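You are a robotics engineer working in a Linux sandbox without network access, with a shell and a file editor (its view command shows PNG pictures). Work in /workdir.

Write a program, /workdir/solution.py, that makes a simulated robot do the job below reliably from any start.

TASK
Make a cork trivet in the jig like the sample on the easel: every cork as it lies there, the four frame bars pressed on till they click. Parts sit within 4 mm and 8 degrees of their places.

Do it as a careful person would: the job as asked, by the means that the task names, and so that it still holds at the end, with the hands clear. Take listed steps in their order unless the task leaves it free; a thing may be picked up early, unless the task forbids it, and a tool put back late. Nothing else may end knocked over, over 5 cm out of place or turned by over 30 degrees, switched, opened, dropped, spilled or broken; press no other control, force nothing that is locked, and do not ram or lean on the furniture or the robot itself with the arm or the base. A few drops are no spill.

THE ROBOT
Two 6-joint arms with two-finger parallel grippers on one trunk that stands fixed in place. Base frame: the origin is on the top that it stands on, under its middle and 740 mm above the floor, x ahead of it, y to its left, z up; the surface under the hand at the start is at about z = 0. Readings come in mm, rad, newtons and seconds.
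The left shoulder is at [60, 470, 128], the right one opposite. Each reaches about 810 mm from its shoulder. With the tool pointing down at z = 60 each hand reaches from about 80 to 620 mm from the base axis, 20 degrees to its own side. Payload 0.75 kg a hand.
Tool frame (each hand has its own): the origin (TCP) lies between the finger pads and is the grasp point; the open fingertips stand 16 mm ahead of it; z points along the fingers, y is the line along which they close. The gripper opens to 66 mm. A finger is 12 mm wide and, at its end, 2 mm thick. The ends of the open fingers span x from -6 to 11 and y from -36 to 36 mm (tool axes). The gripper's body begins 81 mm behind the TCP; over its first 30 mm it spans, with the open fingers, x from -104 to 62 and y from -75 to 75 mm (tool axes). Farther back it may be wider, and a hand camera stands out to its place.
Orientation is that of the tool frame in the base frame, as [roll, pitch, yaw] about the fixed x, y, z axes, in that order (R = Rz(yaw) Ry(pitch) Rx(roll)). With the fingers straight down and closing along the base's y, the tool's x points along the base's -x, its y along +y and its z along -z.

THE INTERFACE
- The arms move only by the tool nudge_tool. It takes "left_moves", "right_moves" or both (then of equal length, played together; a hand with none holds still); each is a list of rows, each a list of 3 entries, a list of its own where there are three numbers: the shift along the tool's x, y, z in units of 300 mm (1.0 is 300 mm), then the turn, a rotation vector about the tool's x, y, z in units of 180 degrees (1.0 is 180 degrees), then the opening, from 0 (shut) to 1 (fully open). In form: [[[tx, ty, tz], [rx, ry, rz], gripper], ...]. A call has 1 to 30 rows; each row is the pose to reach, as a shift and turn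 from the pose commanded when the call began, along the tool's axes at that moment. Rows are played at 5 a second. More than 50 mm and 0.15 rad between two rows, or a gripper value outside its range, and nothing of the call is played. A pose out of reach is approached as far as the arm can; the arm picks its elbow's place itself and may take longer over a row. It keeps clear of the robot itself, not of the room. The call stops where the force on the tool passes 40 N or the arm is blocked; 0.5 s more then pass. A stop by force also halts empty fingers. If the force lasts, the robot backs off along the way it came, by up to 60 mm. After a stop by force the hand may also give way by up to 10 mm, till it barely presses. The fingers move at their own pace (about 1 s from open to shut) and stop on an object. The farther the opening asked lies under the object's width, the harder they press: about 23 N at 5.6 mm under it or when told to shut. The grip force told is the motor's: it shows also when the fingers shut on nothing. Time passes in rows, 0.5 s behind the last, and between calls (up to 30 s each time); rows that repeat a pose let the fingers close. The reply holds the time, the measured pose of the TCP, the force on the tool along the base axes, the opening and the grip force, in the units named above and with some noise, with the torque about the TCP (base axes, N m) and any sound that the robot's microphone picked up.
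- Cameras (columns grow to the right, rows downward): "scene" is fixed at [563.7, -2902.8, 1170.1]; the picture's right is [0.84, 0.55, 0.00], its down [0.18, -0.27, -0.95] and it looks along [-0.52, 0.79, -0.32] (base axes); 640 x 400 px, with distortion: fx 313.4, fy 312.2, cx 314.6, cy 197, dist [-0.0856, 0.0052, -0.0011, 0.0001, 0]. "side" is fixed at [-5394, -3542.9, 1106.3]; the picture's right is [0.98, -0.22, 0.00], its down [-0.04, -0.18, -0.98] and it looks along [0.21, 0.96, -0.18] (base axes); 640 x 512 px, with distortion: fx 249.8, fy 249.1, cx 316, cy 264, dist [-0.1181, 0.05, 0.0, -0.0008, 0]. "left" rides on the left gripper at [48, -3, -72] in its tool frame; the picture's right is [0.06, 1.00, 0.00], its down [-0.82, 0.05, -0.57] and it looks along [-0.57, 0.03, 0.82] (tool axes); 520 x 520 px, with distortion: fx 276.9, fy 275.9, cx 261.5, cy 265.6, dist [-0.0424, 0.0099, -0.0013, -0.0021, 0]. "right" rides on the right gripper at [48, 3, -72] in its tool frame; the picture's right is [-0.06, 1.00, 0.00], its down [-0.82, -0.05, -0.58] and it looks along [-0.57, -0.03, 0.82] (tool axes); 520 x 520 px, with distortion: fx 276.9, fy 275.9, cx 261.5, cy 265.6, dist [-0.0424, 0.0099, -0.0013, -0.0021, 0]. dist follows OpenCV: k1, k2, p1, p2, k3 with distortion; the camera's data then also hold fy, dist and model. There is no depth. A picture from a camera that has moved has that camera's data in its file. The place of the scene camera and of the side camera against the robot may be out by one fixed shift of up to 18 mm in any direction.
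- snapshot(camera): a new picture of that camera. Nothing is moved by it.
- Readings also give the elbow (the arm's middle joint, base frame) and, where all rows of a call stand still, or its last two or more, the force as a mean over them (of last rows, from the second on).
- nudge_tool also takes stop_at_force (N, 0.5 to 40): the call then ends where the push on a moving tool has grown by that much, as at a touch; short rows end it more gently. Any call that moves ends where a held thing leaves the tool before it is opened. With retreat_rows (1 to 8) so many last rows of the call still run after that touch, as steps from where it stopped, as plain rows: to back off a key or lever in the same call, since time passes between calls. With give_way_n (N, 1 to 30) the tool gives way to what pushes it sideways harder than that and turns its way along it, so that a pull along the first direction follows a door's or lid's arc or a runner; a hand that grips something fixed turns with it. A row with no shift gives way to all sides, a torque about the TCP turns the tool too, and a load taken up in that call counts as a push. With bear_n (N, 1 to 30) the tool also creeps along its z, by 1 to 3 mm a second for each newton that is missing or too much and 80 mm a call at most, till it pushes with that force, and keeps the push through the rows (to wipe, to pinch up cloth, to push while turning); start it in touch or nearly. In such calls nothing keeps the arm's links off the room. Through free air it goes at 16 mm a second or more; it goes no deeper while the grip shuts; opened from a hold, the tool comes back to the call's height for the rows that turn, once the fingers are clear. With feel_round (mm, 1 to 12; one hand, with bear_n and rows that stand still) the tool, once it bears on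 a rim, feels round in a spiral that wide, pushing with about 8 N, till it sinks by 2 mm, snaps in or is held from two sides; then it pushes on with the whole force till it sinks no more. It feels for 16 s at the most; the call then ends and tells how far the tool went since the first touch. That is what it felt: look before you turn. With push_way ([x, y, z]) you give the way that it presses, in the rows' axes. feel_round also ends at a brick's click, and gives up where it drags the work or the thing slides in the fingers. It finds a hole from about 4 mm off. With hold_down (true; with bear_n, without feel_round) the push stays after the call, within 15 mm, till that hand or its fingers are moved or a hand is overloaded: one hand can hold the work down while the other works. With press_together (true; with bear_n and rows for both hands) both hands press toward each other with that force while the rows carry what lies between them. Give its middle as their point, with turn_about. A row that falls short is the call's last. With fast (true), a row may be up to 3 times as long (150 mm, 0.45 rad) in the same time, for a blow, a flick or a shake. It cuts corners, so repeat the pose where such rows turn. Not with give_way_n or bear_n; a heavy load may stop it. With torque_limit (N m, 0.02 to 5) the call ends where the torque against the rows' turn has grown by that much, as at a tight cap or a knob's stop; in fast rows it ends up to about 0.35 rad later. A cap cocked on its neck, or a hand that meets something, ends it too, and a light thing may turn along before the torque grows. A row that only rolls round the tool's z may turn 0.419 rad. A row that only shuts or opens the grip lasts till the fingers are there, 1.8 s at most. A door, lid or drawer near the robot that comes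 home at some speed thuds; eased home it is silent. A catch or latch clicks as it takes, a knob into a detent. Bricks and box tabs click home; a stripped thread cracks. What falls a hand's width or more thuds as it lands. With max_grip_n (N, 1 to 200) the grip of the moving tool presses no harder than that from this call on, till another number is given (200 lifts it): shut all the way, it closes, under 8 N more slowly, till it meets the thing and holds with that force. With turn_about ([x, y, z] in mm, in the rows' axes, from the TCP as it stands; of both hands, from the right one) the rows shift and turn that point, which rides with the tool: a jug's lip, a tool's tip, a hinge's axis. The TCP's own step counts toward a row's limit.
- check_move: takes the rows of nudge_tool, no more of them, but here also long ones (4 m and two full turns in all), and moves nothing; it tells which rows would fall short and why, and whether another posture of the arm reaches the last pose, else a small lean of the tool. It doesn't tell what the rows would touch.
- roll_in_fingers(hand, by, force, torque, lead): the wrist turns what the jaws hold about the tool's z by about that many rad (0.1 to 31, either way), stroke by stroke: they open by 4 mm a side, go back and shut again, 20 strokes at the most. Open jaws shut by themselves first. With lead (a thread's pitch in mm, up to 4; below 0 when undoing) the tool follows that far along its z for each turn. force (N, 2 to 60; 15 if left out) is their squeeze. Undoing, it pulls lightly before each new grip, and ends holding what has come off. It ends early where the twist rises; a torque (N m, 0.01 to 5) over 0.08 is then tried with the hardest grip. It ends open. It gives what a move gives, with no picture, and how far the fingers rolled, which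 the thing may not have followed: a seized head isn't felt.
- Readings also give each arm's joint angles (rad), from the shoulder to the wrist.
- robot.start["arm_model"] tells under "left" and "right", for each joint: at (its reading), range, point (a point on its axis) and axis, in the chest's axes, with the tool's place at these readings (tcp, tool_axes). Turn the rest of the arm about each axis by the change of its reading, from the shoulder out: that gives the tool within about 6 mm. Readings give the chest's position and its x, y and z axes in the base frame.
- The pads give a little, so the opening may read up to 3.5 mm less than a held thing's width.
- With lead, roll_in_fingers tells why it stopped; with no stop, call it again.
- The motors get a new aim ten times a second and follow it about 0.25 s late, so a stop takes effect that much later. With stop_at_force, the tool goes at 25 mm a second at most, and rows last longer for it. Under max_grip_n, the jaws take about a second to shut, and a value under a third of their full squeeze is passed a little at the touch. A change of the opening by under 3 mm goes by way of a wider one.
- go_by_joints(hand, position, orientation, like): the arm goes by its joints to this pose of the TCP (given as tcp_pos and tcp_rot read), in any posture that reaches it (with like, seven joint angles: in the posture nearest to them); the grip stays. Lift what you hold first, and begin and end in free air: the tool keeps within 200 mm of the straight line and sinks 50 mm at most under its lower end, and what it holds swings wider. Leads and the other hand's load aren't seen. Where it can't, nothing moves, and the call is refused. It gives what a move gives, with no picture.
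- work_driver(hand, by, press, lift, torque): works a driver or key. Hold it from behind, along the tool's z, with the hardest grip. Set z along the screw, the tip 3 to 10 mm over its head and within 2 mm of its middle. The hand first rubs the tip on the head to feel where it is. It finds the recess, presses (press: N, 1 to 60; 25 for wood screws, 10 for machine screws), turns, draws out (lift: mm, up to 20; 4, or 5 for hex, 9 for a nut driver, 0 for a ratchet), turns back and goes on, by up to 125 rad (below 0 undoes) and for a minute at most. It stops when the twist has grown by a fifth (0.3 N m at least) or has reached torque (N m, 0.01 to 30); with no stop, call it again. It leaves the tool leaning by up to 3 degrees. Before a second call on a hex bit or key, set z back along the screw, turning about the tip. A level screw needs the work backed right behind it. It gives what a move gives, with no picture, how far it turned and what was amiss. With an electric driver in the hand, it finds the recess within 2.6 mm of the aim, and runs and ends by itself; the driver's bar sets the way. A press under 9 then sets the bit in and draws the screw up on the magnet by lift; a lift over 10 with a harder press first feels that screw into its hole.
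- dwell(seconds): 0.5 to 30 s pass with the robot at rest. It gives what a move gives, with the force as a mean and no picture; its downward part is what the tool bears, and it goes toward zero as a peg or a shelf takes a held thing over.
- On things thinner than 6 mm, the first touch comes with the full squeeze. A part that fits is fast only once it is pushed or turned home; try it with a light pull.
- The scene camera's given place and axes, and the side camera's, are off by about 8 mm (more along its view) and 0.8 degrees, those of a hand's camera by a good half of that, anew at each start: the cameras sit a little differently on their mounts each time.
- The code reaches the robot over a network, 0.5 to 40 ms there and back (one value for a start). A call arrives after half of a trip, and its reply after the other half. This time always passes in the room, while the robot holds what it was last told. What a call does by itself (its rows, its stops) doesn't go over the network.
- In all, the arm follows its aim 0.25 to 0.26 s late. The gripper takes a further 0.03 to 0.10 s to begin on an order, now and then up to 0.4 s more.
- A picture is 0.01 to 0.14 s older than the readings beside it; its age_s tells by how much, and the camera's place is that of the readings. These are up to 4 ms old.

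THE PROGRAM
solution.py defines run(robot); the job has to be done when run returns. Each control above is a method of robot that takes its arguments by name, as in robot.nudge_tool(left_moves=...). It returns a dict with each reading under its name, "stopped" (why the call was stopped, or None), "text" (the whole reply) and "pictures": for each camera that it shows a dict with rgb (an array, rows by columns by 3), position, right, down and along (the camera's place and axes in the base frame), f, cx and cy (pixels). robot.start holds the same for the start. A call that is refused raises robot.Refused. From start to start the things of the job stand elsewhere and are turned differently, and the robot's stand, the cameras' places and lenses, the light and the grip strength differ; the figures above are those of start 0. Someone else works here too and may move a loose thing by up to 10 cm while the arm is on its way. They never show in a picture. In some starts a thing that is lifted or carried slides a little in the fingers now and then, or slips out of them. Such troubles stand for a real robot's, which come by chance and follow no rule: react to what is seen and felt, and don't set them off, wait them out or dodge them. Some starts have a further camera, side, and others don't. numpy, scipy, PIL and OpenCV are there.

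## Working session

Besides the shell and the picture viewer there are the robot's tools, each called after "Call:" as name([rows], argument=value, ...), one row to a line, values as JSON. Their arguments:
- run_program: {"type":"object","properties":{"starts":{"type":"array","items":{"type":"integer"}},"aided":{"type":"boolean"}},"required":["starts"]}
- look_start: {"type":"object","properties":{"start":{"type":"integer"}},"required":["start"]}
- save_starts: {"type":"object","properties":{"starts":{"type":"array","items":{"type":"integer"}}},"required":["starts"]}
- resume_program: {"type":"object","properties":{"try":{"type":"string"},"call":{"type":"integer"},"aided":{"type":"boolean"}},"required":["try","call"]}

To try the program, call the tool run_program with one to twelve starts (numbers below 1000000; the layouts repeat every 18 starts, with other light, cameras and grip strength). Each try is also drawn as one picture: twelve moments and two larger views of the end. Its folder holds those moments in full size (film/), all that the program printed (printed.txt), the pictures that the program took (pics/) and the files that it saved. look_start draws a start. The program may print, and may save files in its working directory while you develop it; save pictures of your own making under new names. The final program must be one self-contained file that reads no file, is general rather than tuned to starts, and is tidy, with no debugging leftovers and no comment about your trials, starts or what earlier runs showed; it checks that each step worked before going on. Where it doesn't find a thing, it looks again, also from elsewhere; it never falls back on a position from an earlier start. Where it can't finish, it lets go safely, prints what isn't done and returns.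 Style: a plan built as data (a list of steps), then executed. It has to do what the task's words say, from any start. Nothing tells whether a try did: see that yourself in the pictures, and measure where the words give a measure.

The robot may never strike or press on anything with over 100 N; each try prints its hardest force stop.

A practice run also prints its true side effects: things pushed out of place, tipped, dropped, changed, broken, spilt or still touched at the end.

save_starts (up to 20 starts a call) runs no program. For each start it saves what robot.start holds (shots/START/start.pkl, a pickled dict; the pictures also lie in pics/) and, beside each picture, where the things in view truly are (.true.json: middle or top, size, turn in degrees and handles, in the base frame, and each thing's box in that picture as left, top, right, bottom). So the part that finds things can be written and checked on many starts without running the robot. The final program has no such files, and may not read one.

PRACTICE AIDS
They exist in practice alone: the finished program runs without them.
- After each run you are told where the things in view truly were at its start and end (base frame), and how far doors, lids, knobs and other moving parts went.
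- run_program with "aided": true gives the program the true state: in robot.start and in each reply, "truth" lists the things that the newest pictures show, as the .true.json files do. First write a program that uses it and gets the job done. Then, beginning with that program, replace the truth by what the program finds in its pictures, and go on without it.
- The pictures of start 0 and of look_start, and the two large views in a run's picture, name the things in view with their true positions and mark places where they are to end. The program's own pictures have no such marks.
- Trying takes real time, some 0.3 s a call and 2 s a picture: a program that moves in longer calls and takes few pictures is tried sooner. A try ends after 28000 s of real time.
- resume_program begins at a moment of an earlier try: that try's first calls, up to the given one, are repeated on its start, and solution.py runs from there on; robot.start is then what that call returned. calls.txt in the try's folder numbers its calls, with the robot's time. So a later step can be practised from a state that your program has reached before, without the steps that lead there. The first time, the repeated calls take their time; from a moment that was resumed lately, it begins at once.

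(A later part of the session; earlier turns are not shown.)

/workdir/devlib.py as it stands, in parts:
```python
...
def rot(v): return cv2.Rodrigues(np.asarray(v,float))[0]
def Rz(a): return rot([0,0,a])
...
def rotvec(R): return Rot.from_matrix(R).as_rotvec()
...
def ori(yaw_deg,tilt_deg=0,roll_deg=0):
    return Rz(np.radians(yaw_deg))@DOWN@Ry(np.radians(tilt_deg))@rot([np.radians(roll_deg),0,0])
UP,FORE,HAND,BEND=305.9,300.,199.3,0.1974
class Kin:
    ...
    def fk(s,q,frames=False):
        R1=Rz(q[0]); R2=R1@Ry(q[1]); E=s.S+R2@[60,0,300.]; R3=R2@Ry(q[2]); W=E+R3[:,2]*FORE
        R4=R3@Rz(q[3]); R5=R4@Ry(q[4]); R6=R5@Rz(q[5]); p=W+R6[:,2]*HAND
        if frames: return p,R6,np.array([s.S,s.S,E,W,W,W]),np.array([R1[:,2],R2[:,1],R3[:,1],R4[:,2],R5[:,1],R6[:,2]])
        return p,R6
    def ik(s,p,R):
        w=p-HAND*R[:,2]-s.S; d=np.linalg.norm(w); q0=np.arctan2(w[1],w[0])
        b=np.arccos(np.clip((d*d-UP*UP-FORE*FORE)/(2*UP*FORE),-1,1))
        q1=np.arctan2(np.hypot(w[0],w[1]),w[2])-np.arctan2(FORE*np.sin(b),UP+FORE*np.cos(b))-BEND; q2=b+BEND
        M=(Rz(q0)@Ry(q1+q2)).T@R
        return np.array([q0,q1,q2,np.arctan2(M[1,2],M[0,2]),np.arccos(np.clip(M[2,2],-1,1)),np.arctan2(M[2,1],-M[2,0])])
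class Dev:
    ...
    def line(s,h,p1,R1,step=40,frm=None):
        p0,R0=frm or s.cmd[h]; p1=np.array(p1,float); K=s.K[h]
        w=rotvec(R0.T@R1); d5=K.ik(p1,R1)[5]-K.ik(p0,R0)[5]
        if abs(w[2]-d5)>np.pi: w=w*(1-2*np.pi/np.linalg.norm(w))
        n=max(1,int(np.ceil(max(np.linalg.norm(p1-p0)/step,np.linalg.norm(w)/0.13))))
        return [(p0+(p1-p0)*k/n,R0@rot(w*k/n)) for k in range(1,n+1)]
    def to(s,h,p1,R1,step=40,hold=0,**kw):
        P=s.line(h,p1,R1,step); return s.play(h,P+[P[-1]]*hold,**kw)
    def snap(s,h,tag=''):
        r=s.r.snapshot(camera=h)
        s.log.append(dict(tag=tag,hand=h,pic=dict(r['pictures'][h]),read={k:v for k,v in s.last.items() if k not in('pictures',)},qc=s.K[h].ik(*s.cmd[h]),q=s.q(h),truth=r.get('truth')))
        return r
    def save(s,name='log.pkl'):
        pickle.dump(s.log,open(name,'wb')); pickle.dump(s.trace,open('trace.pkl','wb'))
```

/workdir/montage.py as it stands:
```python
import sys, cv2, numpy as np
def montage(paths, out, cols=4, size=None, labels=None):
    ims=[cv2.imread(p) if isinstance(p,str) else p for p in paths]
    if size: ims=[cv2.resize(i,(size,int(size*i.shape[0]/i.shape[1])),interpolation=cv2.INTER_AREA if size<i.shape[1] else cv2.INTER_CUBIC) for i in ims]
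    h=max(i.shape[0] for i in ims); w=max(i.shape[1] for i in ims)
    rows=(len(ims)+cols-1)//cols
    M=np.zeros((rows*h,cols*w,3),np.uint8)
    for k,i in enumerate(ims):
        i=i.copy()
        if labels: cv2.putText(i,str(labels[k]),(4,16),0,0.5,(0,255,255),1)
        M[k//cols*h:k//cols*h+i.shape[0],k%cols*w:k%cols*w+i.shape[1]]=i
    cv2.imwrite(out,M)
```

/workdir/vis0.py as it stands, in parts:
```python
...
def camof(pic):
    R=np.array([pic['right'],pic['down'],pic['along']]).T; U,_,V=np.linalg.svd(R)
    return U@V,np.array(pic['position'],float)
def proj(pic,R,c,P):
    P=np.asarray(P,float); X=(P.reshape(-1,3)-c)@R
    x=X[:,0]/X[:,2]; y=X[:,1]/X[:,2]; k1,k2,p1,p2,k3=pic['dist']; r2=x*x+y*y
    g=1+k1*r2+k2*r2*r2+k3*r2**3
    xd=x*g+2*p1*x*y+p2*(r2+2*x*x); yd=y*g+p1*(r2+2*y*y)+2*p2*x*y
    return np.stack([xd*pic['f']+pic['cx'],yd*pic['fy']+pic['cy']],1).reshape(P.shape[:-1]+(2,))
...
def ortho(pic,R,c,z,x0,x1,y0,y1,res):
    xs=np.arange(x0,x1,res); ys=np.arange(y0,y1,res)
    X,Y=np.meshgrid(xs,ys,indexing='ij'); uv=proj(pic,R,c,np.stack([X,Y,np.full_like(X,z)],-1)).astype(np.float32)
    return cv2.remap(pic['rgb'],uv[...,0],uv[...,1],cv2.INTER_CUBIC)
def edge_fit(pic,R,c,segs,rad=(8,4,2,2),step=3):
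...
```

Call:
run_program(starts=[8,12], aided=true)

```text
start 8: the program ran to its end; ended at 164 s after 182 calls; force stops 0; side effects: none; picture: runs/005_start8/film.png
truly, at the start (base frame, mm): red cork middle [294.0, -273.0, 18.0], turned 10.0 degrees; red cork middle [283.0, -210.0, 18.0], turned 10.0 degrees; red cork middle [239.0, -283.0, 18.0], turned 10.0 degrees; red cork middle [228.0, -220.0, 18.0], turned 10.0 degrees; long frame bar middle [377.0, 302.0, 8.0], turned -76.0 degrees; long frame bar middle [500.0, 236.0, 8.0], turned 153.0 degrees; short frame bar middle [517.0, -281.0, 8.0], turned 46.0 degrees; short frame bar middle [397.0, -306.0, 8.0], turned 50.0 degrees; sample trivet middle [518.0, -108.0, 98.0], turned -88.0 degrees; trivet board middle [270.0, 0.0, 12.0], turned -90.0 degrees; cork rest middle [196.0, 246.0, 5.0], turned -92.0 degrees; cork rest middle [262.0, -247.0, 5.0], turned -80.0 degrees
truly, at the end (base frame, mm): pale cork middle [221.0, 149.0, 18.0], turned -2.0 degrees; red cork middle [294.0, -273.0, 18.0], turned 10.0 degrees; pale cork middle [223.0, 213.0, 18.0], turned -2.0 degrees; pale cork middle [225.0, 277.0, 18.0], turned -2.0 degrees; red cork middle [283.0, -210.0, 18.0], turned 10.0 degrees; pale cork middle [227.0, 341.0, 18.0], turned -2.0 degrees; pale cork middle [165.0, 151.0, 18.0], turned -2.0 degrees; red cork middle [239.0, -283.0, 18.0], turned 10.0 degrees; pale cork middle [167.0, 215.0, 18.0], turned -2.0 degrees; pale cork middle [169.0, 278.0, 18.0], turned -2.0 degrees; red cork middle [228.0, -220.0, 18.0], turned 10.0 degrees; pale cork middle [171.0, 342.0, 18.0], turned -2.0 degrees; gold capped cork middle [151.0, -175.0, 14.0], turned -52.0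 degrees; short frame bar middle [517.0, -281.0, 8.0], turned 46.0 degrees; short frame bar middle [397.0, -306.0, 8.0], turned 50.0 degrees; cork rest middle [196.0, 246.0, 5.0], turned -92.0 degrees
[270.   0.   0.] [('sample trivet', [518.0, -108.0, 98.0])]
left [-0.71  0.12  1.4   0.    1.64 -0.7 ] [0.705, 0.12, 0.0, 1.396, 0.0, 1.637, 0.703]
right [0.95 0.53 0.88 0.   1.75 0.95] [0.951, 0.529, 0.0, 0.869, 0.002, 1.756, 0.949]

start 12: the program ran to its end; ended at 165 s after 182 calls; force stops 0; side effects: none; picture: runs/005_start12/film.png
truly, at the start (base frame, mm): pale cork middle [197.0, 156.0, 18.0], turned -20.0 degrees; pale cork middle [220.0, 216.0, 18.0], turned -20.0 degrees; pale cork middle [242.0, 276.0, 18.0], turned -20.0 degrees; pale cork middle [264.0, 336.0, 18.0], turned -20.0 degrees; pale cork middle [167.0, 236.0, 18.0], turned -20.0 degrees; pale cork middle [190.0, 296.0, 18.0], turned -20.0 degrees; pale cork middle [212.0, 356.0, 18.0], turned -20.0 degrees; long frame bar middle [398.0, 186.0, 8.0], turned 6.0 degrees; long frame bar middle [407.0, 363.0, 8.0], turned 94.0 degrees; short frame bar middle [358.0, -204.0, 8.0], turned 110.0 degrees; short frame bar middle [284.0, -359.0, 8.0], turned 113.0 degrees; sample trivet middle [445.0, -7.0, 98.0], turned -101.0 degrees; trivet board middle [220.0, 0.0, 12.0], turned -90.0 degrees; cork rest middle [176.0, -197.0, 5.0], turned -112.0 degrees; cork rest middle [205.0, 256.0, 5.0], turned -110.0 degrees
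truly, at the end (base frame, mm): pale cork middle [197.0, 156.0, 18.0], turned -20.0 degrees; red cork middle [189.0, -237.0, 18.0], turned -22.0 degrees; pale cork middle [220.0, 216.0, 18.0], turned -20.0 degrees; pale cork middle [242.0, 276.0, 18.0], turned -20.0 degrees; red cork middle [214.0, -178.0, 18.0], turned -22.0 degrees; pale cork middle [264.0, 336.0, 18.0], turned -20.0 degrees; pale cork middle [145.0, 176.0, 18.0], turned -20.0 degrees; red cork middle [138.0, -216.0, 18.0], turned -22.0 degrees; pale cork middle [167.0, 236.0, 18.0], turned -20.0 degrees; pale cork middle [190.0, 296.0, 18.0], turned -20.0 degrees; red cork middle [162.0, -156.0, 18.0], turned -22.0 degrees; pale cork middle [212.0, 356.0, 18.0], turned -20.0 degrees; gold capped cork middle [82.0, -339.0, 14.0], turned -137.0 degrees; long frame bar middle [398.0, 186.0, 8.0], turned 6.0 degrees; long frame bar middle [407.0, 363.0, 8.0], turned 94.0 degrees; short frame bar middle [358.0, -204.0, 8.0], turned 110.0 degrees
[220.   0.   0.] [('sample trivet', [445.0, -7.0, 98.0])]
left [-0.86  0.04  1.28  0.    1.83 -0.86] [0.86, 0.04, 0.0, 1.276, 0.0, 1.836, 0.859]
right [ 0.94  0.45  1.   -0.    1.71  0.94] [0.937, 0.456, 0.0, 0.991, 0.0, 1.71, 0.935]
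```

```bash
cd /workdir; cat > a3.py <<'E'
from vis0 import *
import devlib
from devlib import Kin
Q=[];P=[]
for s in (8,12):
    for e in pickle.load(open(f'runs/005_start{s}/log.pkl','rb')):
        h=e['hand']; q=np.array(e['read'][h+'_joint angles'])[[0,1,3,4,5,6]]
        if h=='left': q=q*[-1,1,1,-1,1,-1]
        p,R=Kin(h).fk(q); Rm=Rot.from_euler('xyz',e['read'][h+'_tcp_rot']).as_matrix()
        Rc,c=camof(e['pic'])
        Q.append(np.r_[1000*(q-e['q']),Rm.T@(np.array(e['read'][h+'_tcp_pos'])-p),Rm.T@(c-e['read'][h+'_tcp_pos']),np.degrees(Rot.from_matrix(Rm.T@Rc).as_rotvec()),h=='left',s])
Q=np.array(Q)
for s in (8,12):
  for l in (0,1):
    m=(Q[:,-2]==l)&(Q[:,-1]==s); print(s,l,Q[m].mean(0)[:-2]);print('    ',Q[m].std(0)[:-2])
E
python3 a3.py
cat > a4.py <<'E'
from vis0 import *
import sys
zb=8
B=np.array([[-78,-78,zb],[-78,78,zb],[78,78,zb],[78,-78,zb]],float)
segs=[(B[i],B[(i+1)%4]) for i in range(4)]
def woodness(rgb):
    r=rgb.astype(np.float32); return (r[...,0]-r[...,2])
def coarse(pic,R,c):
    rgb=pic['rgb'].astype(np.float32)
    m=((rgb[...,0]>rgb[...,2]+25)&(rgb[...,1]>0.72*rgb[...,0])&(rgb[...,1]>70)).astype(np.float32)
    p=dict(pic); p['rgb']=m
    o=ortho(p,R,c,zb,-130,130,-130,130,1.)
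    k=np.full((176,176),-2,np.float32);k[10:-10,10:-10]=1; k[30:-30,30:-30]=0
    r=cv2.matchTemplate(o,k,cv2.TM_CCORR); i,j=np.unravel_index(r.argmax(),r.shape)
    return c-[i+88-130,j+88-130,0]
for s,O in ((8,[270,0,0]),(12,[220,0,0])):
    L=pickle.load(open(f'runs/005_start{s}/log.pkl','rb')); res={}
    for i,e in enumerate(L):
        if e['tag']=='grip': continue
        pic=e['pic']; R0,c0=camof(pic)
        c=coarse(pic,R0,c0-O)
        R,c,m,n=edge_fit(pic,R0,c,segs,rad=(14,8,4,2,2))
        res[i]=(R,c,m,n)
        if i%4==0: print(s,i,e['hand'],e['tag'],c+O-c0,np.degrees(Rot.from_matrix(R@R0.T).as_rotvec()),round(m,2),n)
    pickle.dump(res,open(f'poses{s}.pkl','wb'))
E
python3 a4.py
```

```text
8 0 [  0.03   1.48  -2.81   0.12   1.84  -0.9    0.03  -0.11   0.2   47.71   2.74 -71.73 -26.89 -28.52  90.27]
     [0.79 0.98 1.2  0.95 1.41 1.12 0.31 0.36 0.39 0.44 0.37 0.16 0.07 0.05 0.04]
8 1 [  0.26   1.72  -3.34  -0.12   1.88   0.96   0.17   0.06   0.25  47.31  -2.79 -71.48 -28.08 -26.43  83.69]
     [0.79 1.09 1.71 0.93 1.59 0.82 0.39 0.34 0.32 0.29 0.35 0.12 0.06 0.05 0.04]
12 0 [  0.03   1.52  -2.75   0.17   1.72  -1.     0.07  -0.07   0.16  47.48   3.09 -71.72 -26.88 -28.53  90.21]
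     [0.57 0.79 1.26 0.98 1.32 0.94 0.32 0.34 0.37 0.4  0.31 0.19 0.05 0.04 0.04]
12 1 [  0.19   1.59  -2.96  -0.15   1.86   1.15   0.03   0.09   0.18  47.51  -3.03 -71.42 -28.07 -26.44  83.64]
     [0.75 1.04 1.23 1.09 1.13 1.03 0.33 0.35 0.37 0.32 0.28 0.12 0.05 0.04 0.04]
8 0 left cal [ 0.92 -2.37 -0.03] [ 2.54 -3.37 -2.11] 0.24 110
8 4 left cal [ 2.81 -1.92  2.1 ] [ 1.99 -3.64 -1.77] 0.22 187
8 8 left cal [ 3.13 -1.51  1.94] [ 2.1  -3.47 -1.86] 0.23 202
8 12 left cal [-0.36 -1.84 -0.45] [ 2.53 -3.51 -1.44] 0.22 188
8 16 left cal [-1.09 -2.11 -0.71] [ 2.66 -3.43 -1.66] 0.22 191
8 20 left cal [ 0.89 -4.42  6.21] [ 2.15 -3.84 -1.28] 0.25 205
8 24 left cal [ 2.36 -4.03  6.67] [ 2.7  -3.3  -2.33] 0.24 178
8 28 left rep [-9.28 28.21 -5.4 ] [-8.08 -5.95  0.7 ] 0.26 134
8 32 left rep [ 9.55 17.3   2.5 ] [-4.44 -0.11  0.38] 0.25 123
8 40 right cal [-10.65   3.32  -1.1 ] [-1.8  -5.04 -3.31] 0.23 197
8 44 right cal [-9.88  4.05 -2.24] [-4.65 -5.41 -3.12] 0.24 181
8 48 right cal [-11.07  13.2    1.69] [-2.4  -4.02 -2.8 ] 0.24 163
8 52 right cal [-12.24  13.22   1.21] [-2.11 -5.2  -3.38] 0.23 171
8 56 right cal [-4.14  5.74  7.99] [ 0.06 -7.05 -3.21] 0.23 144
8 60 right cal [-4.21  4.06  7.08] [-0.8  -6.89 -3.44] 0.24 181
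8 64 right cal [-1.88  2.5   5.33] [-1.22 -6.16 -3.  ] 0.22 184
8 68 right rep [-1.79  2.42  5.36] [-1.27 -6.08 -3.02] 0.24 182
12 0 left cal [ 9.72 11.69 -0.03] [ 1.93  2.65 -3.77] 0.21 113
12 4 left cal [12.05 -5.28  0.41] [ 3.23  2.36 -3.42] 0.24 129
12 8 left cal [12.5  11.28 -0.38] [ 2.79  1.92 -3.55] 0.23 196
12 12 left cal [ 4.07 11.74 -1.16] [ 1.26  3.16 -3.89] 0.23 147
12 16 left cal [-41.75   7.1  -14.43] [  1.72 -11.71  -3.58] 0.21 81
12 20 left cal [13.4   4.49  0.5 ] [ 2.99  2.6  -3.3 ] 0.25 178
12 24 left cal [10.77  3.7  -0.9 ] [ 2.23  1.44 -3.39] 0.24 169
12 28 left rep [13.82  4.42  0.73] [ 2.88  2.67 -3.48] 0.24 185
12 32 left rep [13.49  5.04  0.61] [ 2.69  2.72 -3.43] 0.24 181
12 40 right cal [ 2.98 -0.52  3.36] [-0.52  1.8  -3.24] 0.23 186
12 44 right cal [ 1.73 -1.72  4.83] [-0.51  1.48 -2.82] 0.25 179
12 48 right cal [ 6.45 -3.99  1.66] [-0.46  2.59 -3.09] 0.25 197
12 52 right cal [ 5.62 -3.44  1.14] [-0.78  1.91 -3.2 ] 0.25 188
12 56 right cal [ 1.19 -6.5   0.79] [ 0.57  1.69 -3.38] 0.24 170
12 60 right cal [ 1.11 -5.96  1.74] [ 0.13  1.96 -3.34] 0.18 122
12 64 right cal [-0.12 -4.4   1.81] [ 0.29  1.91 -3.38] 0.23 175
12 68 right rep [ 0.06 -4.73  1.75] [ 0.38  2.05 -3.35] 0.24 184
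```

```bash
cd /workdir; cat > a5.py <<'E'
from vis0 import *
views=[]
for s in (8,12):
    L=pickle.load(open(f'runs/005_start{s}/log.pkl','rb')); res=pickle.load(open(f'poses{s}.pkl','rb'))
    for h in ('left','right'):
        ids=[i for i in res if L[i]['hand']==h and L[i]['tag']=='cal']
        w=np.array([Rot.from_matrix(res[i][0]@camof(L[i]['pic'])[0].T).as_rotvec() for i in ids]); med=np.median(w,0)
        for i,x in zip(ids,w):
            if np.degrees(np.abs(x-med).max())<1.8 and res[i][3]>150: views.append((L[i]['pic'],res[i][0],res[i][1]))
print(len(views))
pickle.dump(views,open('views.pkl','wb'))
def stack(z,x0,x1,y0,y1,res):
    S=0;W=0
    for pic,R,c in views:
        for k in (0,2):
            Q=Rot.from_euler('z',k*np.pi/2).as_matrix()
            o=ortho(pic,Q@R,Q@c,z,x0,x1,y0,y1,res).astype(np.float32)
            w=(o.max(2)>55)*1./(np.linalg.norm(Q@c-[(x0+x1)/2,(y0+y1)/2,z]))**3
            S=S+o*w[...,None];W=W+w
    return (S/W[...,None])
if __name__=='__main__':
    ims=[];lb=[]
    for z in (4,6,8,14,21,23):
        o=stack(z,-100,10,-100,10,.2); o=np.clip((o-50)*1.4,0,255).astype(np.uint8)[...,::-1].copy()
        for k in range(0,551,50): cv2.line(o,(k,540),(k,550),(0,0,255));cv2.line(o,(540,k),(550,k),(0,0,255))
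        ims.append(o);lb.append(z)
    montage(ims,'v/a.png',3,labels=lb)
E
python3 a5.py
```

```text
88
```

View /workdir/v/a.png

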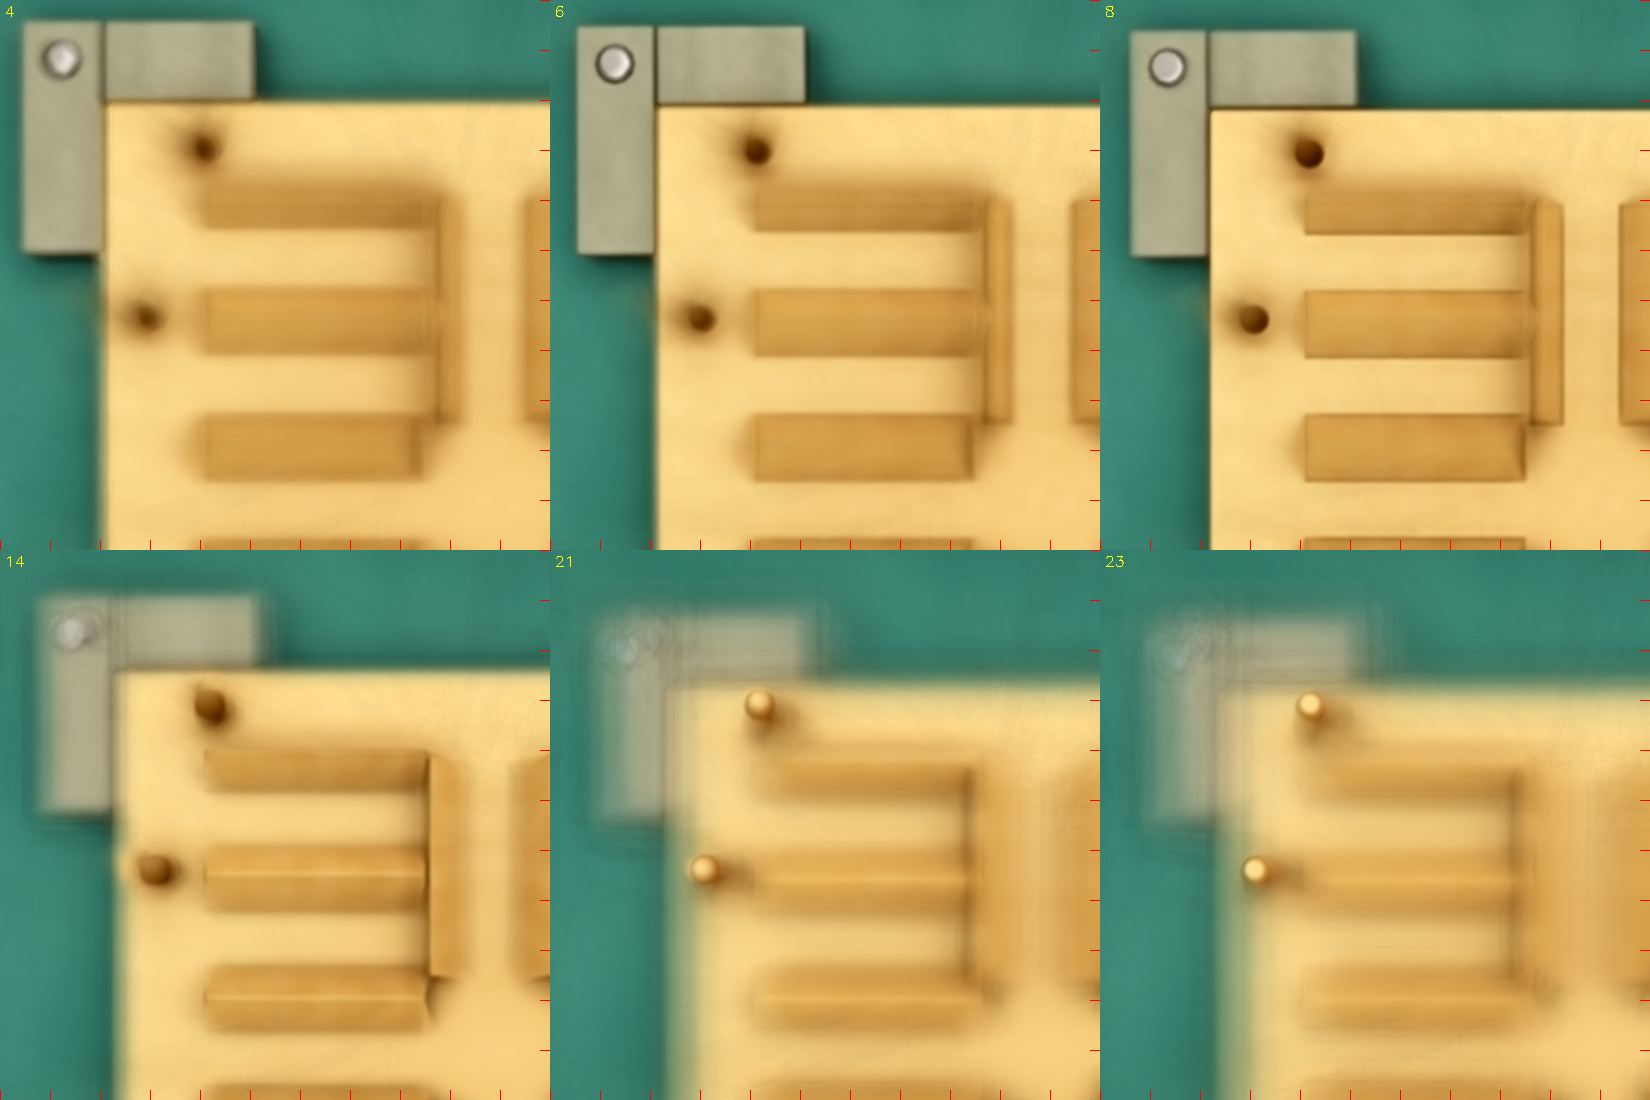

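```bash
cd /workdir; cat > e4.py <<'E'
def run(robot):
    d=Dev(robot)
    d.to('left',[250,330,250],ori(0)); d.to('right',[230,-80,200],ori(0)); d.to('right',[230,-30,130],ori(0))
    d.to('left',[230,190,190],ori(-90,-40),hold=2); d.snap('left')
    d.to('right',[230,-30,130],ori(90),hold=2); d.snap('left')
    d.to('left',[230,60,150],ori(-90,-40),hold=2); d.snap('left')
    d.to('right',[230,-30,130],ori(0),hold=2); d.snap('left')
    d.to('left',[230,190,190],ori(-90,-40))
    d.to('right',[230,-300,230],ori(0),hold=2)
    d.to('left',[500,170,130],ori(-90,-35),hold=2); d.snap('left')
    d.to('left',[300,250,250],ori(0))
    d.to('left',[280,200,330],ori(0,25),hold=2); d.snap('left')
    d.to('right',[280,-200,330],ori(0,25),hold=2); d.snap('right')
    d.to('right',[280,-300,330],ori(0,0),hold=2); d.snap('right')
    d.save()
E
cat devlib.py e4.py > solution.py
```

```text
(no output)
```

Call:
run_program(starts=[8], aided=true)

```text
start 8: the program ran to its end; ended at 30 s after 22 calls; force stops 0; side effects: none; picture: runs/006_start8/film.png
truly, at the start (base frame, mm): red cork middle [294.0, -273.0, 18.0], turned 10.0 degrees; red cork middle [283.0, -210.0, 18.0], turned 10.0 degrees; red cork middle [239.0, -283.0, 18.0], turned 10.0 degrees; red cork middle [228.0, -220.0, 18.0], turned 10.0 degrees; long frame bar middle [377.0, 302.0, 8.0], turned -76.0 degrees; long frame bar middle [500.0, 236.0, 8.0], turned 153.0 degrees; short frame bar middle [517.0, -281.0, 8.0], turned 46.0 degrees; short frame bar middle [397.0, -306.0, 8.0], turned 50.0 degrees; sample trivet middle [518.0, -108.0, 98.0], turned -88.0 degrees; trivet board middle [270.0, 0.0, 12.0], turned -90.0 degrees; cork rest middle [196.0, 246.0, 5.0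], turned -92.0 degrees; cork rest middle [262.0, -247.0, 5.0], turned -80.0 degrees
truly, at the end (base frame, mm): pale cork middle [221.0, 149.0, 18.0], turned -2.0 degrees; red cork middle [294.0, -273.0, 18.0], turned 10.0 degrees; pale cork middle [223.0, 213.0, 18.0], turned -2.0 degrees; pale cork middle [225.0, 277.0, 18.0], turned -2.0 degrees; red cork middle [283.0, -210.0, 18.0], turned 10.0 degrees; pale cork middle [227.0, 341.0, 18.0], turned -2.0 degrees; pale cork middle [165.0, 151.0, 18.0], turned -2.0 degrees; red cork middle [239.0, -283.0, 18.0], turned 10.0 degrees; pale cork middle [167.0, 215.0, 18.0], turned -2.0 degrees; pale cork middle [169.0, 278.0, 18.0], turned -2.0 degrees; red cork middle [228.0, -220.0, 18.0], turned 10.0 degrees; pale cork middle [171.0, 342.0, 18.0], turned -2.0 degrees; long frame bar middle [377.0, 302.0, 8.0], turned -76.0 degrees; long frame bar middle [500.0, 236.0, 8.0], turned 153.0 degrees; short frame bar middle [517.0, -281.0, 8.0], turned 46.0 degrees; short frame bar middle [397.0, -306.0, 8.0], turned 50.0 degrees
```

```bash
cd /workdir; python3 -c "
from montage import *
import pickle
L=pickle.load(open('runs/006_start8/log.pkl','rb'))
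montage([e['pic']['rgb'][::-1,::-1,::-1] for e in L],'v/a.png',4,480)"
```

```text
(no output)
```

View /workdir/v/a.png

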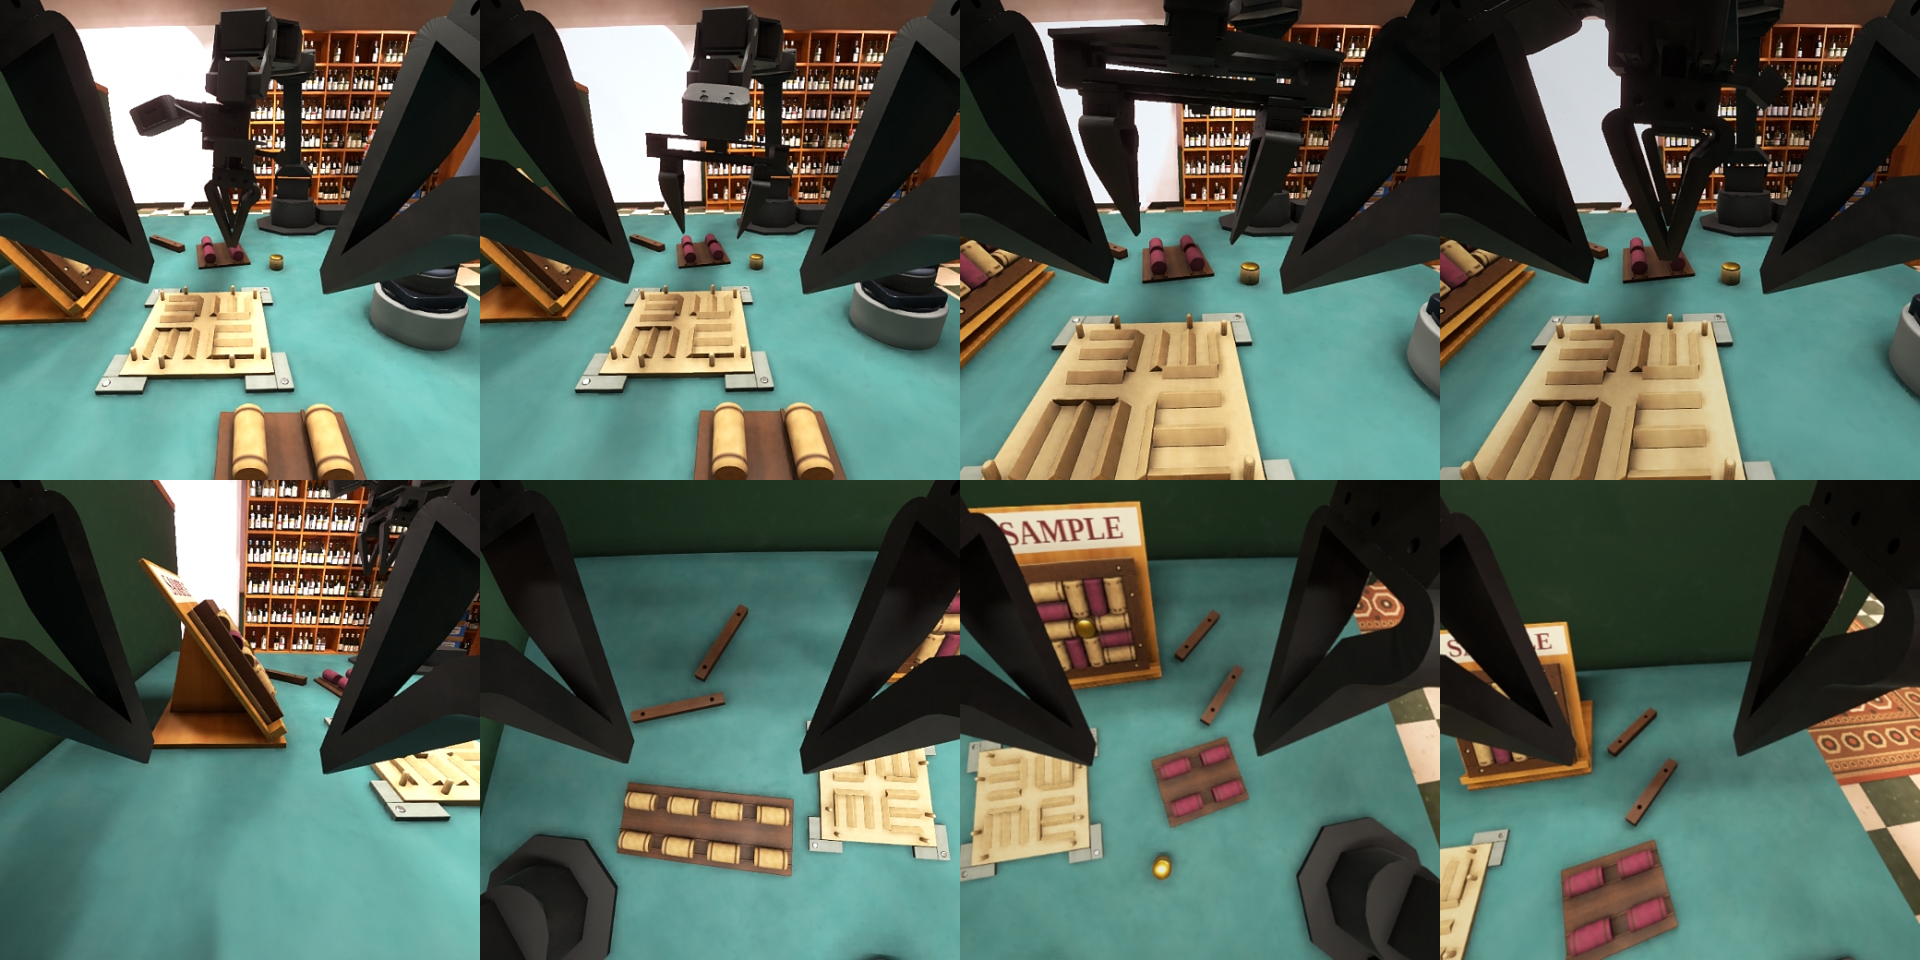

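```bash
cd /workdir; cat > a6.py <<'E'
from vis0 import *
from devlib import Kin,rot,rotvec,Rz
def board_edges(step=3.):
    P=[];T=[];N=[];kind=[]
    def add(a,b,z,k,Q):
        a=np.array(a,float);b=np.array(b,float);L=np.linalg.norm(b-a);n=max(2,int(L/step));t=(b-a)/L
        for s in (np.arange(n)+.5)/n:
            P.append(Q@np.r_[a+(b-a)*s,z]);T.append(Q@np.r_[t,0]);N.append(Q@[t[1],-t[0],0]);kind.append(k)
    for i in range(4):
        Q=Rz(i*np.pi/2)
        add((78,-76),(78,76),8,0,Q)
        add((94.5,50),(94.5,93.5),6,1,Q); add((94.5,-93.5),(94.5,-50),6,1,Q)
        add((81,49),(93.5,49),6,2,Q); add((93.5,-49),(81,-49),6,2,Q)
    return map(np.array,(P,T,N,kind))
P,T,N,KIND=board_edges()
def find(pic,img,R,c,r):
    u=proj(pic,R,c,P); t=proj(pic,R,c,P+T*.1)-u; t/=np.linalg.norm(t,axis=1)[:,None]; n=np.c_[-t[:,1],t[:,0]]
    n*=np.sign(((proj(pic,R,c,P+N*.1)-u)*n).sum(1))[:,None]
    s=np.arange(-r-4,r+4.01,.5); S=(u[:,None]+n[:,None]*s[None,:,None]).astype(np.float32)
    v=cv2.remap(img,S[...,0],S[...,1],cv2.INTER_LINEAR,borderValue=(np.nan,)*3)
    red=v[...,0]; g=(red[:,6:-10]-red[:,10:-6]); ins=v[:,3:-13]+1; out=v[:,16:]+1
    wood=(ins[...,2]<.93*ins[...,0])&(ins[...,1]>.72*ins[...,0])&(ins[...,1]<1.05*ins[...,0])
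    grey=(ins[...,2]>.72*ins[...,0])&(ins[...,1]<1.3*ins[...,0])
    teal=out[...,1]>1.3*out[...,0]
    okc=np.where(KIND[:,None]==0,wood&(out[...,2]>.7*out[...,0]),grey&teal)&(out[...,1]>.25*ins[...,1])
    sc=np.nan_to_num(g/ins[...,0])*okc
    k=np.clip(sc.argmax(1),1,sc.shape[1]-2); i=np.arange(len(P)); a,b,cc=g[i,k-1],g[i,k],g[i,k+1]
    ok=(sc[i,k]>.12)&(b>=a)&(b>=cc)&(((P-c)@R)[:,2]>20)
    off=s[8:-8][k]+.5*.5*(a-cc)/np.minimum(a-2*b+cc,-1e-6)
    return ok,u+n*off[:,None],n
def track(pic,R,c,rad):
    img=cv2.GaussianBlur(pic['rgb'].astype(np.float32),(0,0),0.5)
    for r in rad:
        ok,tg,n=find(pic,img,R,c,r)
        f=lambda x:((proj(pic,rot(x[:3])@R,c+x[3:],P[ok])-tg[ok])*n[ok]).sum(1)
        o=least_squares(lambda x:np.r_[f(x),x[:3]/.2,x[3:]/50],np.zeros(6),loss='cauchy',f_scale=r/6,x_scale=[.01]*3+[1]*3)
        R=rot(o.x[:3])@R;c=c+o.x[3:]
    return R,c,o.fun[:-6],ok,tg,n
def coarse(pic,R,c):
    rgb=pic['rgb'].astype(np.float32)
    m=((rgb[...,0]>rgb[...,2]+25)&(rgb[...,1]>0.72*rgb[...,0])&(rgb[...,1]>70)).astype(np.float32)
    m-=(rgb[...,1]>1.3*rgb[...,0])&(rgb[...,1]>70)
    p=dict(pic); p['rgb']=m
    o=ortho(p,R,c,8,-150,150,-150,150,1.)
    k=np.full((186,186),-1,np.float32);k[15:-15,15:-15]=1; k[40:-40,40:-40]=0
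    r=cv2.matchTemplate(o,k,cv2.TM_CCORR); i,j=np.unravel_index(r.argmax(),r.shape)
    return c-[i+93-150,j+93-150,0]
if __name__=='__main__':
  allr=[]
  for s,O in ((8,[270,0,0]),(12,[220,0,0])):
    L=pickle.load(open(f'runs/005_start{s}/log.pkl','rb')); res={}
    for i,e in enumerate(L):
        if e['tag']=='grip': continue
        pic=e['pic']; R0,c0=camof(pic)
        c=coarse(pic,R0,c0-O)
        R,c,r,ok,tg,n=track(pic,R0,c,(16,10,6,3,2,2))
        res[i]=(R,c+O,P[ok]+O,tg[ok],n[ok]); allr.append(np.c_[KIND[ok],r*np.sign(1)])
        if (np.abs(r)<.6).sum()<150: print(s,i,e['hand'],e['tag'],c+O-c0,np.degrees(rotvec(R@R0.T)),np.median(np.abs(r)).round(2),ok.sum(),(np.abs(r)<.6).sum())
    pickle.dump(res,open(f'poses{s}.pkl','wb'))
  A=np.vstack(allr)
  for k in range(3): m=A[:,0]==k; print(k,m.sum(),np.percentile(A[m,1],[5,25,50,75,95]))
E
python3 a6.py
cat > a7.py <<'E'
from vis0 import *
from devlib import Kin,rot,rotvec,Rz,HAND
MOUNT={'left':([47.5,-3,-71.5],[-28.08,-26.43,83.67]),'right':([47.5,3,-71.7],[-26.89,-28.52,90.24])}
def torques(K,q):
    p,R,PT,AX=K.fk(q,True); E=PT[2];W=PT[3]
    ms=[((PT[0]+E)/2,.8,1),((E+W)/2,.8,2),(W+R[:,2]*80,.7,4),(W+R[:,2]*100-R[:,0]*70,.1,5)]
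    return np.array([sum(m*9.81e-3*np.cross(x-PT[j],[0,0,-1])@AX[j] for x,m,l in ms if l>=j) for j in range(6)])
for s in (8,12):
    L=pickle.load(open(f'runs/005_start{s}/log.pkl','rb')); res=pickle.load(open(f'poses{s}.pkl','rb'))
    for h in ('left','right'):
        K=Kin(h); Mt=np.array(MOUNT[h][0]); MR=rot(np.radians(MOUNT[h][1]))
        ids=[i for i in res if L[i]['hand']==h]; D=[]
        for i in ids:
            R0,c0=camof(L[i]['pic']); Rt=R0@MR.T; q=K.ik(c0-Rt@Mt,Rt)
            D.append((q,torques(K,q),L[i]['qc']-q,res[i][0],res[i][1]))
        def model(x,q,tau,dq):
            p,R=K.fk(q+x[:6]/1000+x[12:18]/1000*tau+x[18:24]/1000*np.tanh(dq/.002)); return R@rot(x[6:9]/1000)@MR,p+R@(Mt+x[9:12])
        for name,mask in (('off',[1]*12+[0]*12),('+grav',[1]*18+[0]*6),('+back',[1]*24)):
            sig=np.r_[[50]*6,[8]*3,[4]*3,[30]*6,[10]*6]*np.array(mask)
            def f(z,full=False):
                x=z*sig; r=[]
                for q,tau,dq,R,c in D:
                    Rm,cm=model(x,q,tau,dq); tip=R@[0,0,100.]
                    r.append(np.r_[(c+tip)-(cm+Rm@[0,0,100.]),np.degrees(rotvec(R@Rm.T))])
                r=np.array(r)
                return r if full else np.r_[(r/[.5,.5,.5,.15,.15,.15]).ravel(),z]
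            o=least_squares(f,np.zeros(24),loss='soft_l1'); r=f(o.x,True)
            print(s,h,name,'mad',1.48*np.median(np.abs(r),0),'max',np.abs(r).max(0))
            if name!='off': print('      ',np.round(o.x*sig,1))
E
python3 a7.py
```

```text
8 0 left cal [ 1.43 -1.87  0.02] [ 2.37 -3.24 -2.06] 0.1 138 130
8 5 left cal [ 1.83 -2.48  0.79] [ 2.58 -3.15 -2.08] 0.13 129 128
8 58 right cal [0.17 4.8  5.32] [-1.59 -6.21 -2.75] 0.12 125 122
8 61 right cal [-1.65  5.37  6.69] [-0.82 -6.66 -3.11] 0.11 155 141
12 0 left cal [ 9.7  12.96 -0.2 ] [ 1.52  2.61 -3.77] 0.14 139 137
12 5 left cal [11.6  10.75  0.85] [ 1.58  2.79 -3.84] 0.1 146 145
12 16 left cal [ 3.72 10.18 -4.29] [ 1.23  2.16 -3.65] 0.08 136 131
12 57 right cal [ 0.45 -5.03  1.62] [ 0.02  2.05 -3.37] 0.09 137 132
0 20913 [-0.19 -0.01  0.07  0.24  0.51]
1 9104 [-0.43 -0.29 -0.15 -0.06  0.04]
2 2954 [-0.29  0.03  0.17  0.35  0.56]
8 left off mad [0.51 0.76 1.14 0.12 0.06 0.05] max [1.94 1.69 1.6  0.15 0.18 0.14]
8 left +grav mad [0.4  0.58 0.31 0.13 0.11 0.06] max [1.4  1.25 0.78 0.3  0.32 0.14]
       [-18.6  38.9 -11.1  74.   17.3   1.6   2.9   0.4   0.1  -0.4  -0.1  -6.6  -0.   -2.4  -3.7 -20.5   1.3  -5.6   0.    0.    0.    0.    0.    0. ]
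8 left +back mad [0.44 0.53 0.28 0.12 0.11 0.07] max [1.3  1.32 0.71 0.28 0.3  0.16]
       [-18.6  39.1  -9.7  71.6  16.5   1.5   2.7   0.3   0.1  -0.3  -0.1  -7.   -0.   -2.4  -3.9 -17.5  -0.8  -4.7  -0.5  -0.    0.3  -2.5   0.5  -0.2]
8 right off mad [0.29 0.21 0.29 0.09 0.06 0.02] max [1.04 0.76 0.96 0.27 0.2  0.12]
8 right +grav mad [0.3  0.18 0.22 0.05 0.06 0.02] max [1.   0.68 0.6  0.31 0.23 0.11]
       [ 38.7  26.8 -21.8 -95.5  -8.9 101.8   7.6  -5.    1.9   5.3  -8.1  -7.9  -0.   -0.9   1.   -5.5   1.5   6.5   0.    0.    0.    0.    0.    0. ]
8 right +back mad [0.27 0.19 0.22 0.05 0.06 0.02] max [0.99 0.68 0.52 0.3  0.24 0.11]
       [ 38.6  26.3 -25.4 -95.8  -8.8 101.9   7.6  -4.8   1.9   5.4  -8.1  -7.9  -0.   -0.8   2.   -5.2  -0.7   6.5  -0.   -0.1  -0.2   0.4  -0.3   0. ]
12 left off mad [0.53 0.42 0.26 0.13 0.14 0.05] max [0.97 0.85 0.7  0.39 0.37 0.1 ]
12 left +grav mad [0.58 0.42 0.16 0.15 0.14 0.04] max [0.94 0.81 0.49 0.38 0.36 0.11]
       [ 27.9   2.7   0.9 -28.2  44.   97.1  -9.5   3.6   0.9  -2.9   1.3   3.3  -0.   -0.5  -1.2   0.6  -1.4  -4.    0.    0.    0.    0.    0.    0. ]
12 left +back mad [0.51 0.39 0.17 0.15 0.16 0.04] max [1.02 0.78 0.54 0.38 0.36 0.11]
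       [ 28.1   3.    0.4 -27.9  43.6  97.2  -9.6   3.6   1.   -2.9   1.3   3.2   0.   -0.5  -1.    1.5  -2.2  -4.3  -0.3   0.1   0.1   0.4  -0.   -0.2]
12 right off mad [0.28 0.19 0.26 0.08 0.12 0.03] max [0.95 0.61 0.68 0.25 0.26 0.06]
12 right +grav mad [0.25 0.18 0.16 0.08 0.12 0.03] max [0.9  0.52 0.27 0.26 0.28 0.05]
       [-16.8 -11.3   9.3  33.4  19.9  34.7  -2.3  -9.6   0.8   0.9  -0.1   1.9   0.    0.6  -2.1   6.9   2.   -1.4   0.    0.    0.    0.    0.    0. ]
12 right +back mad [0.22 0.18 0.14 0.08 0.11 0.02] max [0.86 0.51 0.26 0.26 0.27 0.05]
       [-16.7 -11.1   8.9  32.2  19.9  34.5  -2.3  -9.6   0.8   0.9  -0.1   1.9   0.    0.6  -2.1   6.9   1.9  -1.4   0.2   0.1   0.1   1.2   0.1  -0.3]
```

```bash
cd /workdir; python3 -c "
from montage import *
import pickle
L=[e for e in pickle.load(open('runs/005_start8/log.pkl','rb')) if e['tag']=='grip']
print([(e['hand'],e['read'][e['hand']+'_opening']) for e in L])
f=lambda a:(255*(a/255.)**.55).astype(np.uint8)
montage([cv2.resize(f(e['pic']['rgb'][170:330,100:420,::-1]),None,fx=2.5,fy=2.5,interpolation=cv2.INTER_CUBIC) for e in [L[0],L[3],L[5],L[9]]],'v/a.png',2)"
```

```text
[('left', 66.1), ('left', 50.0), ('left', 33.4), ('left', 19.8), ('left', 0.1), ('right', 65.9), ('right', 50.2), ('right', 32.6), ('right', 20.2), ('right', 0.0)]
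```

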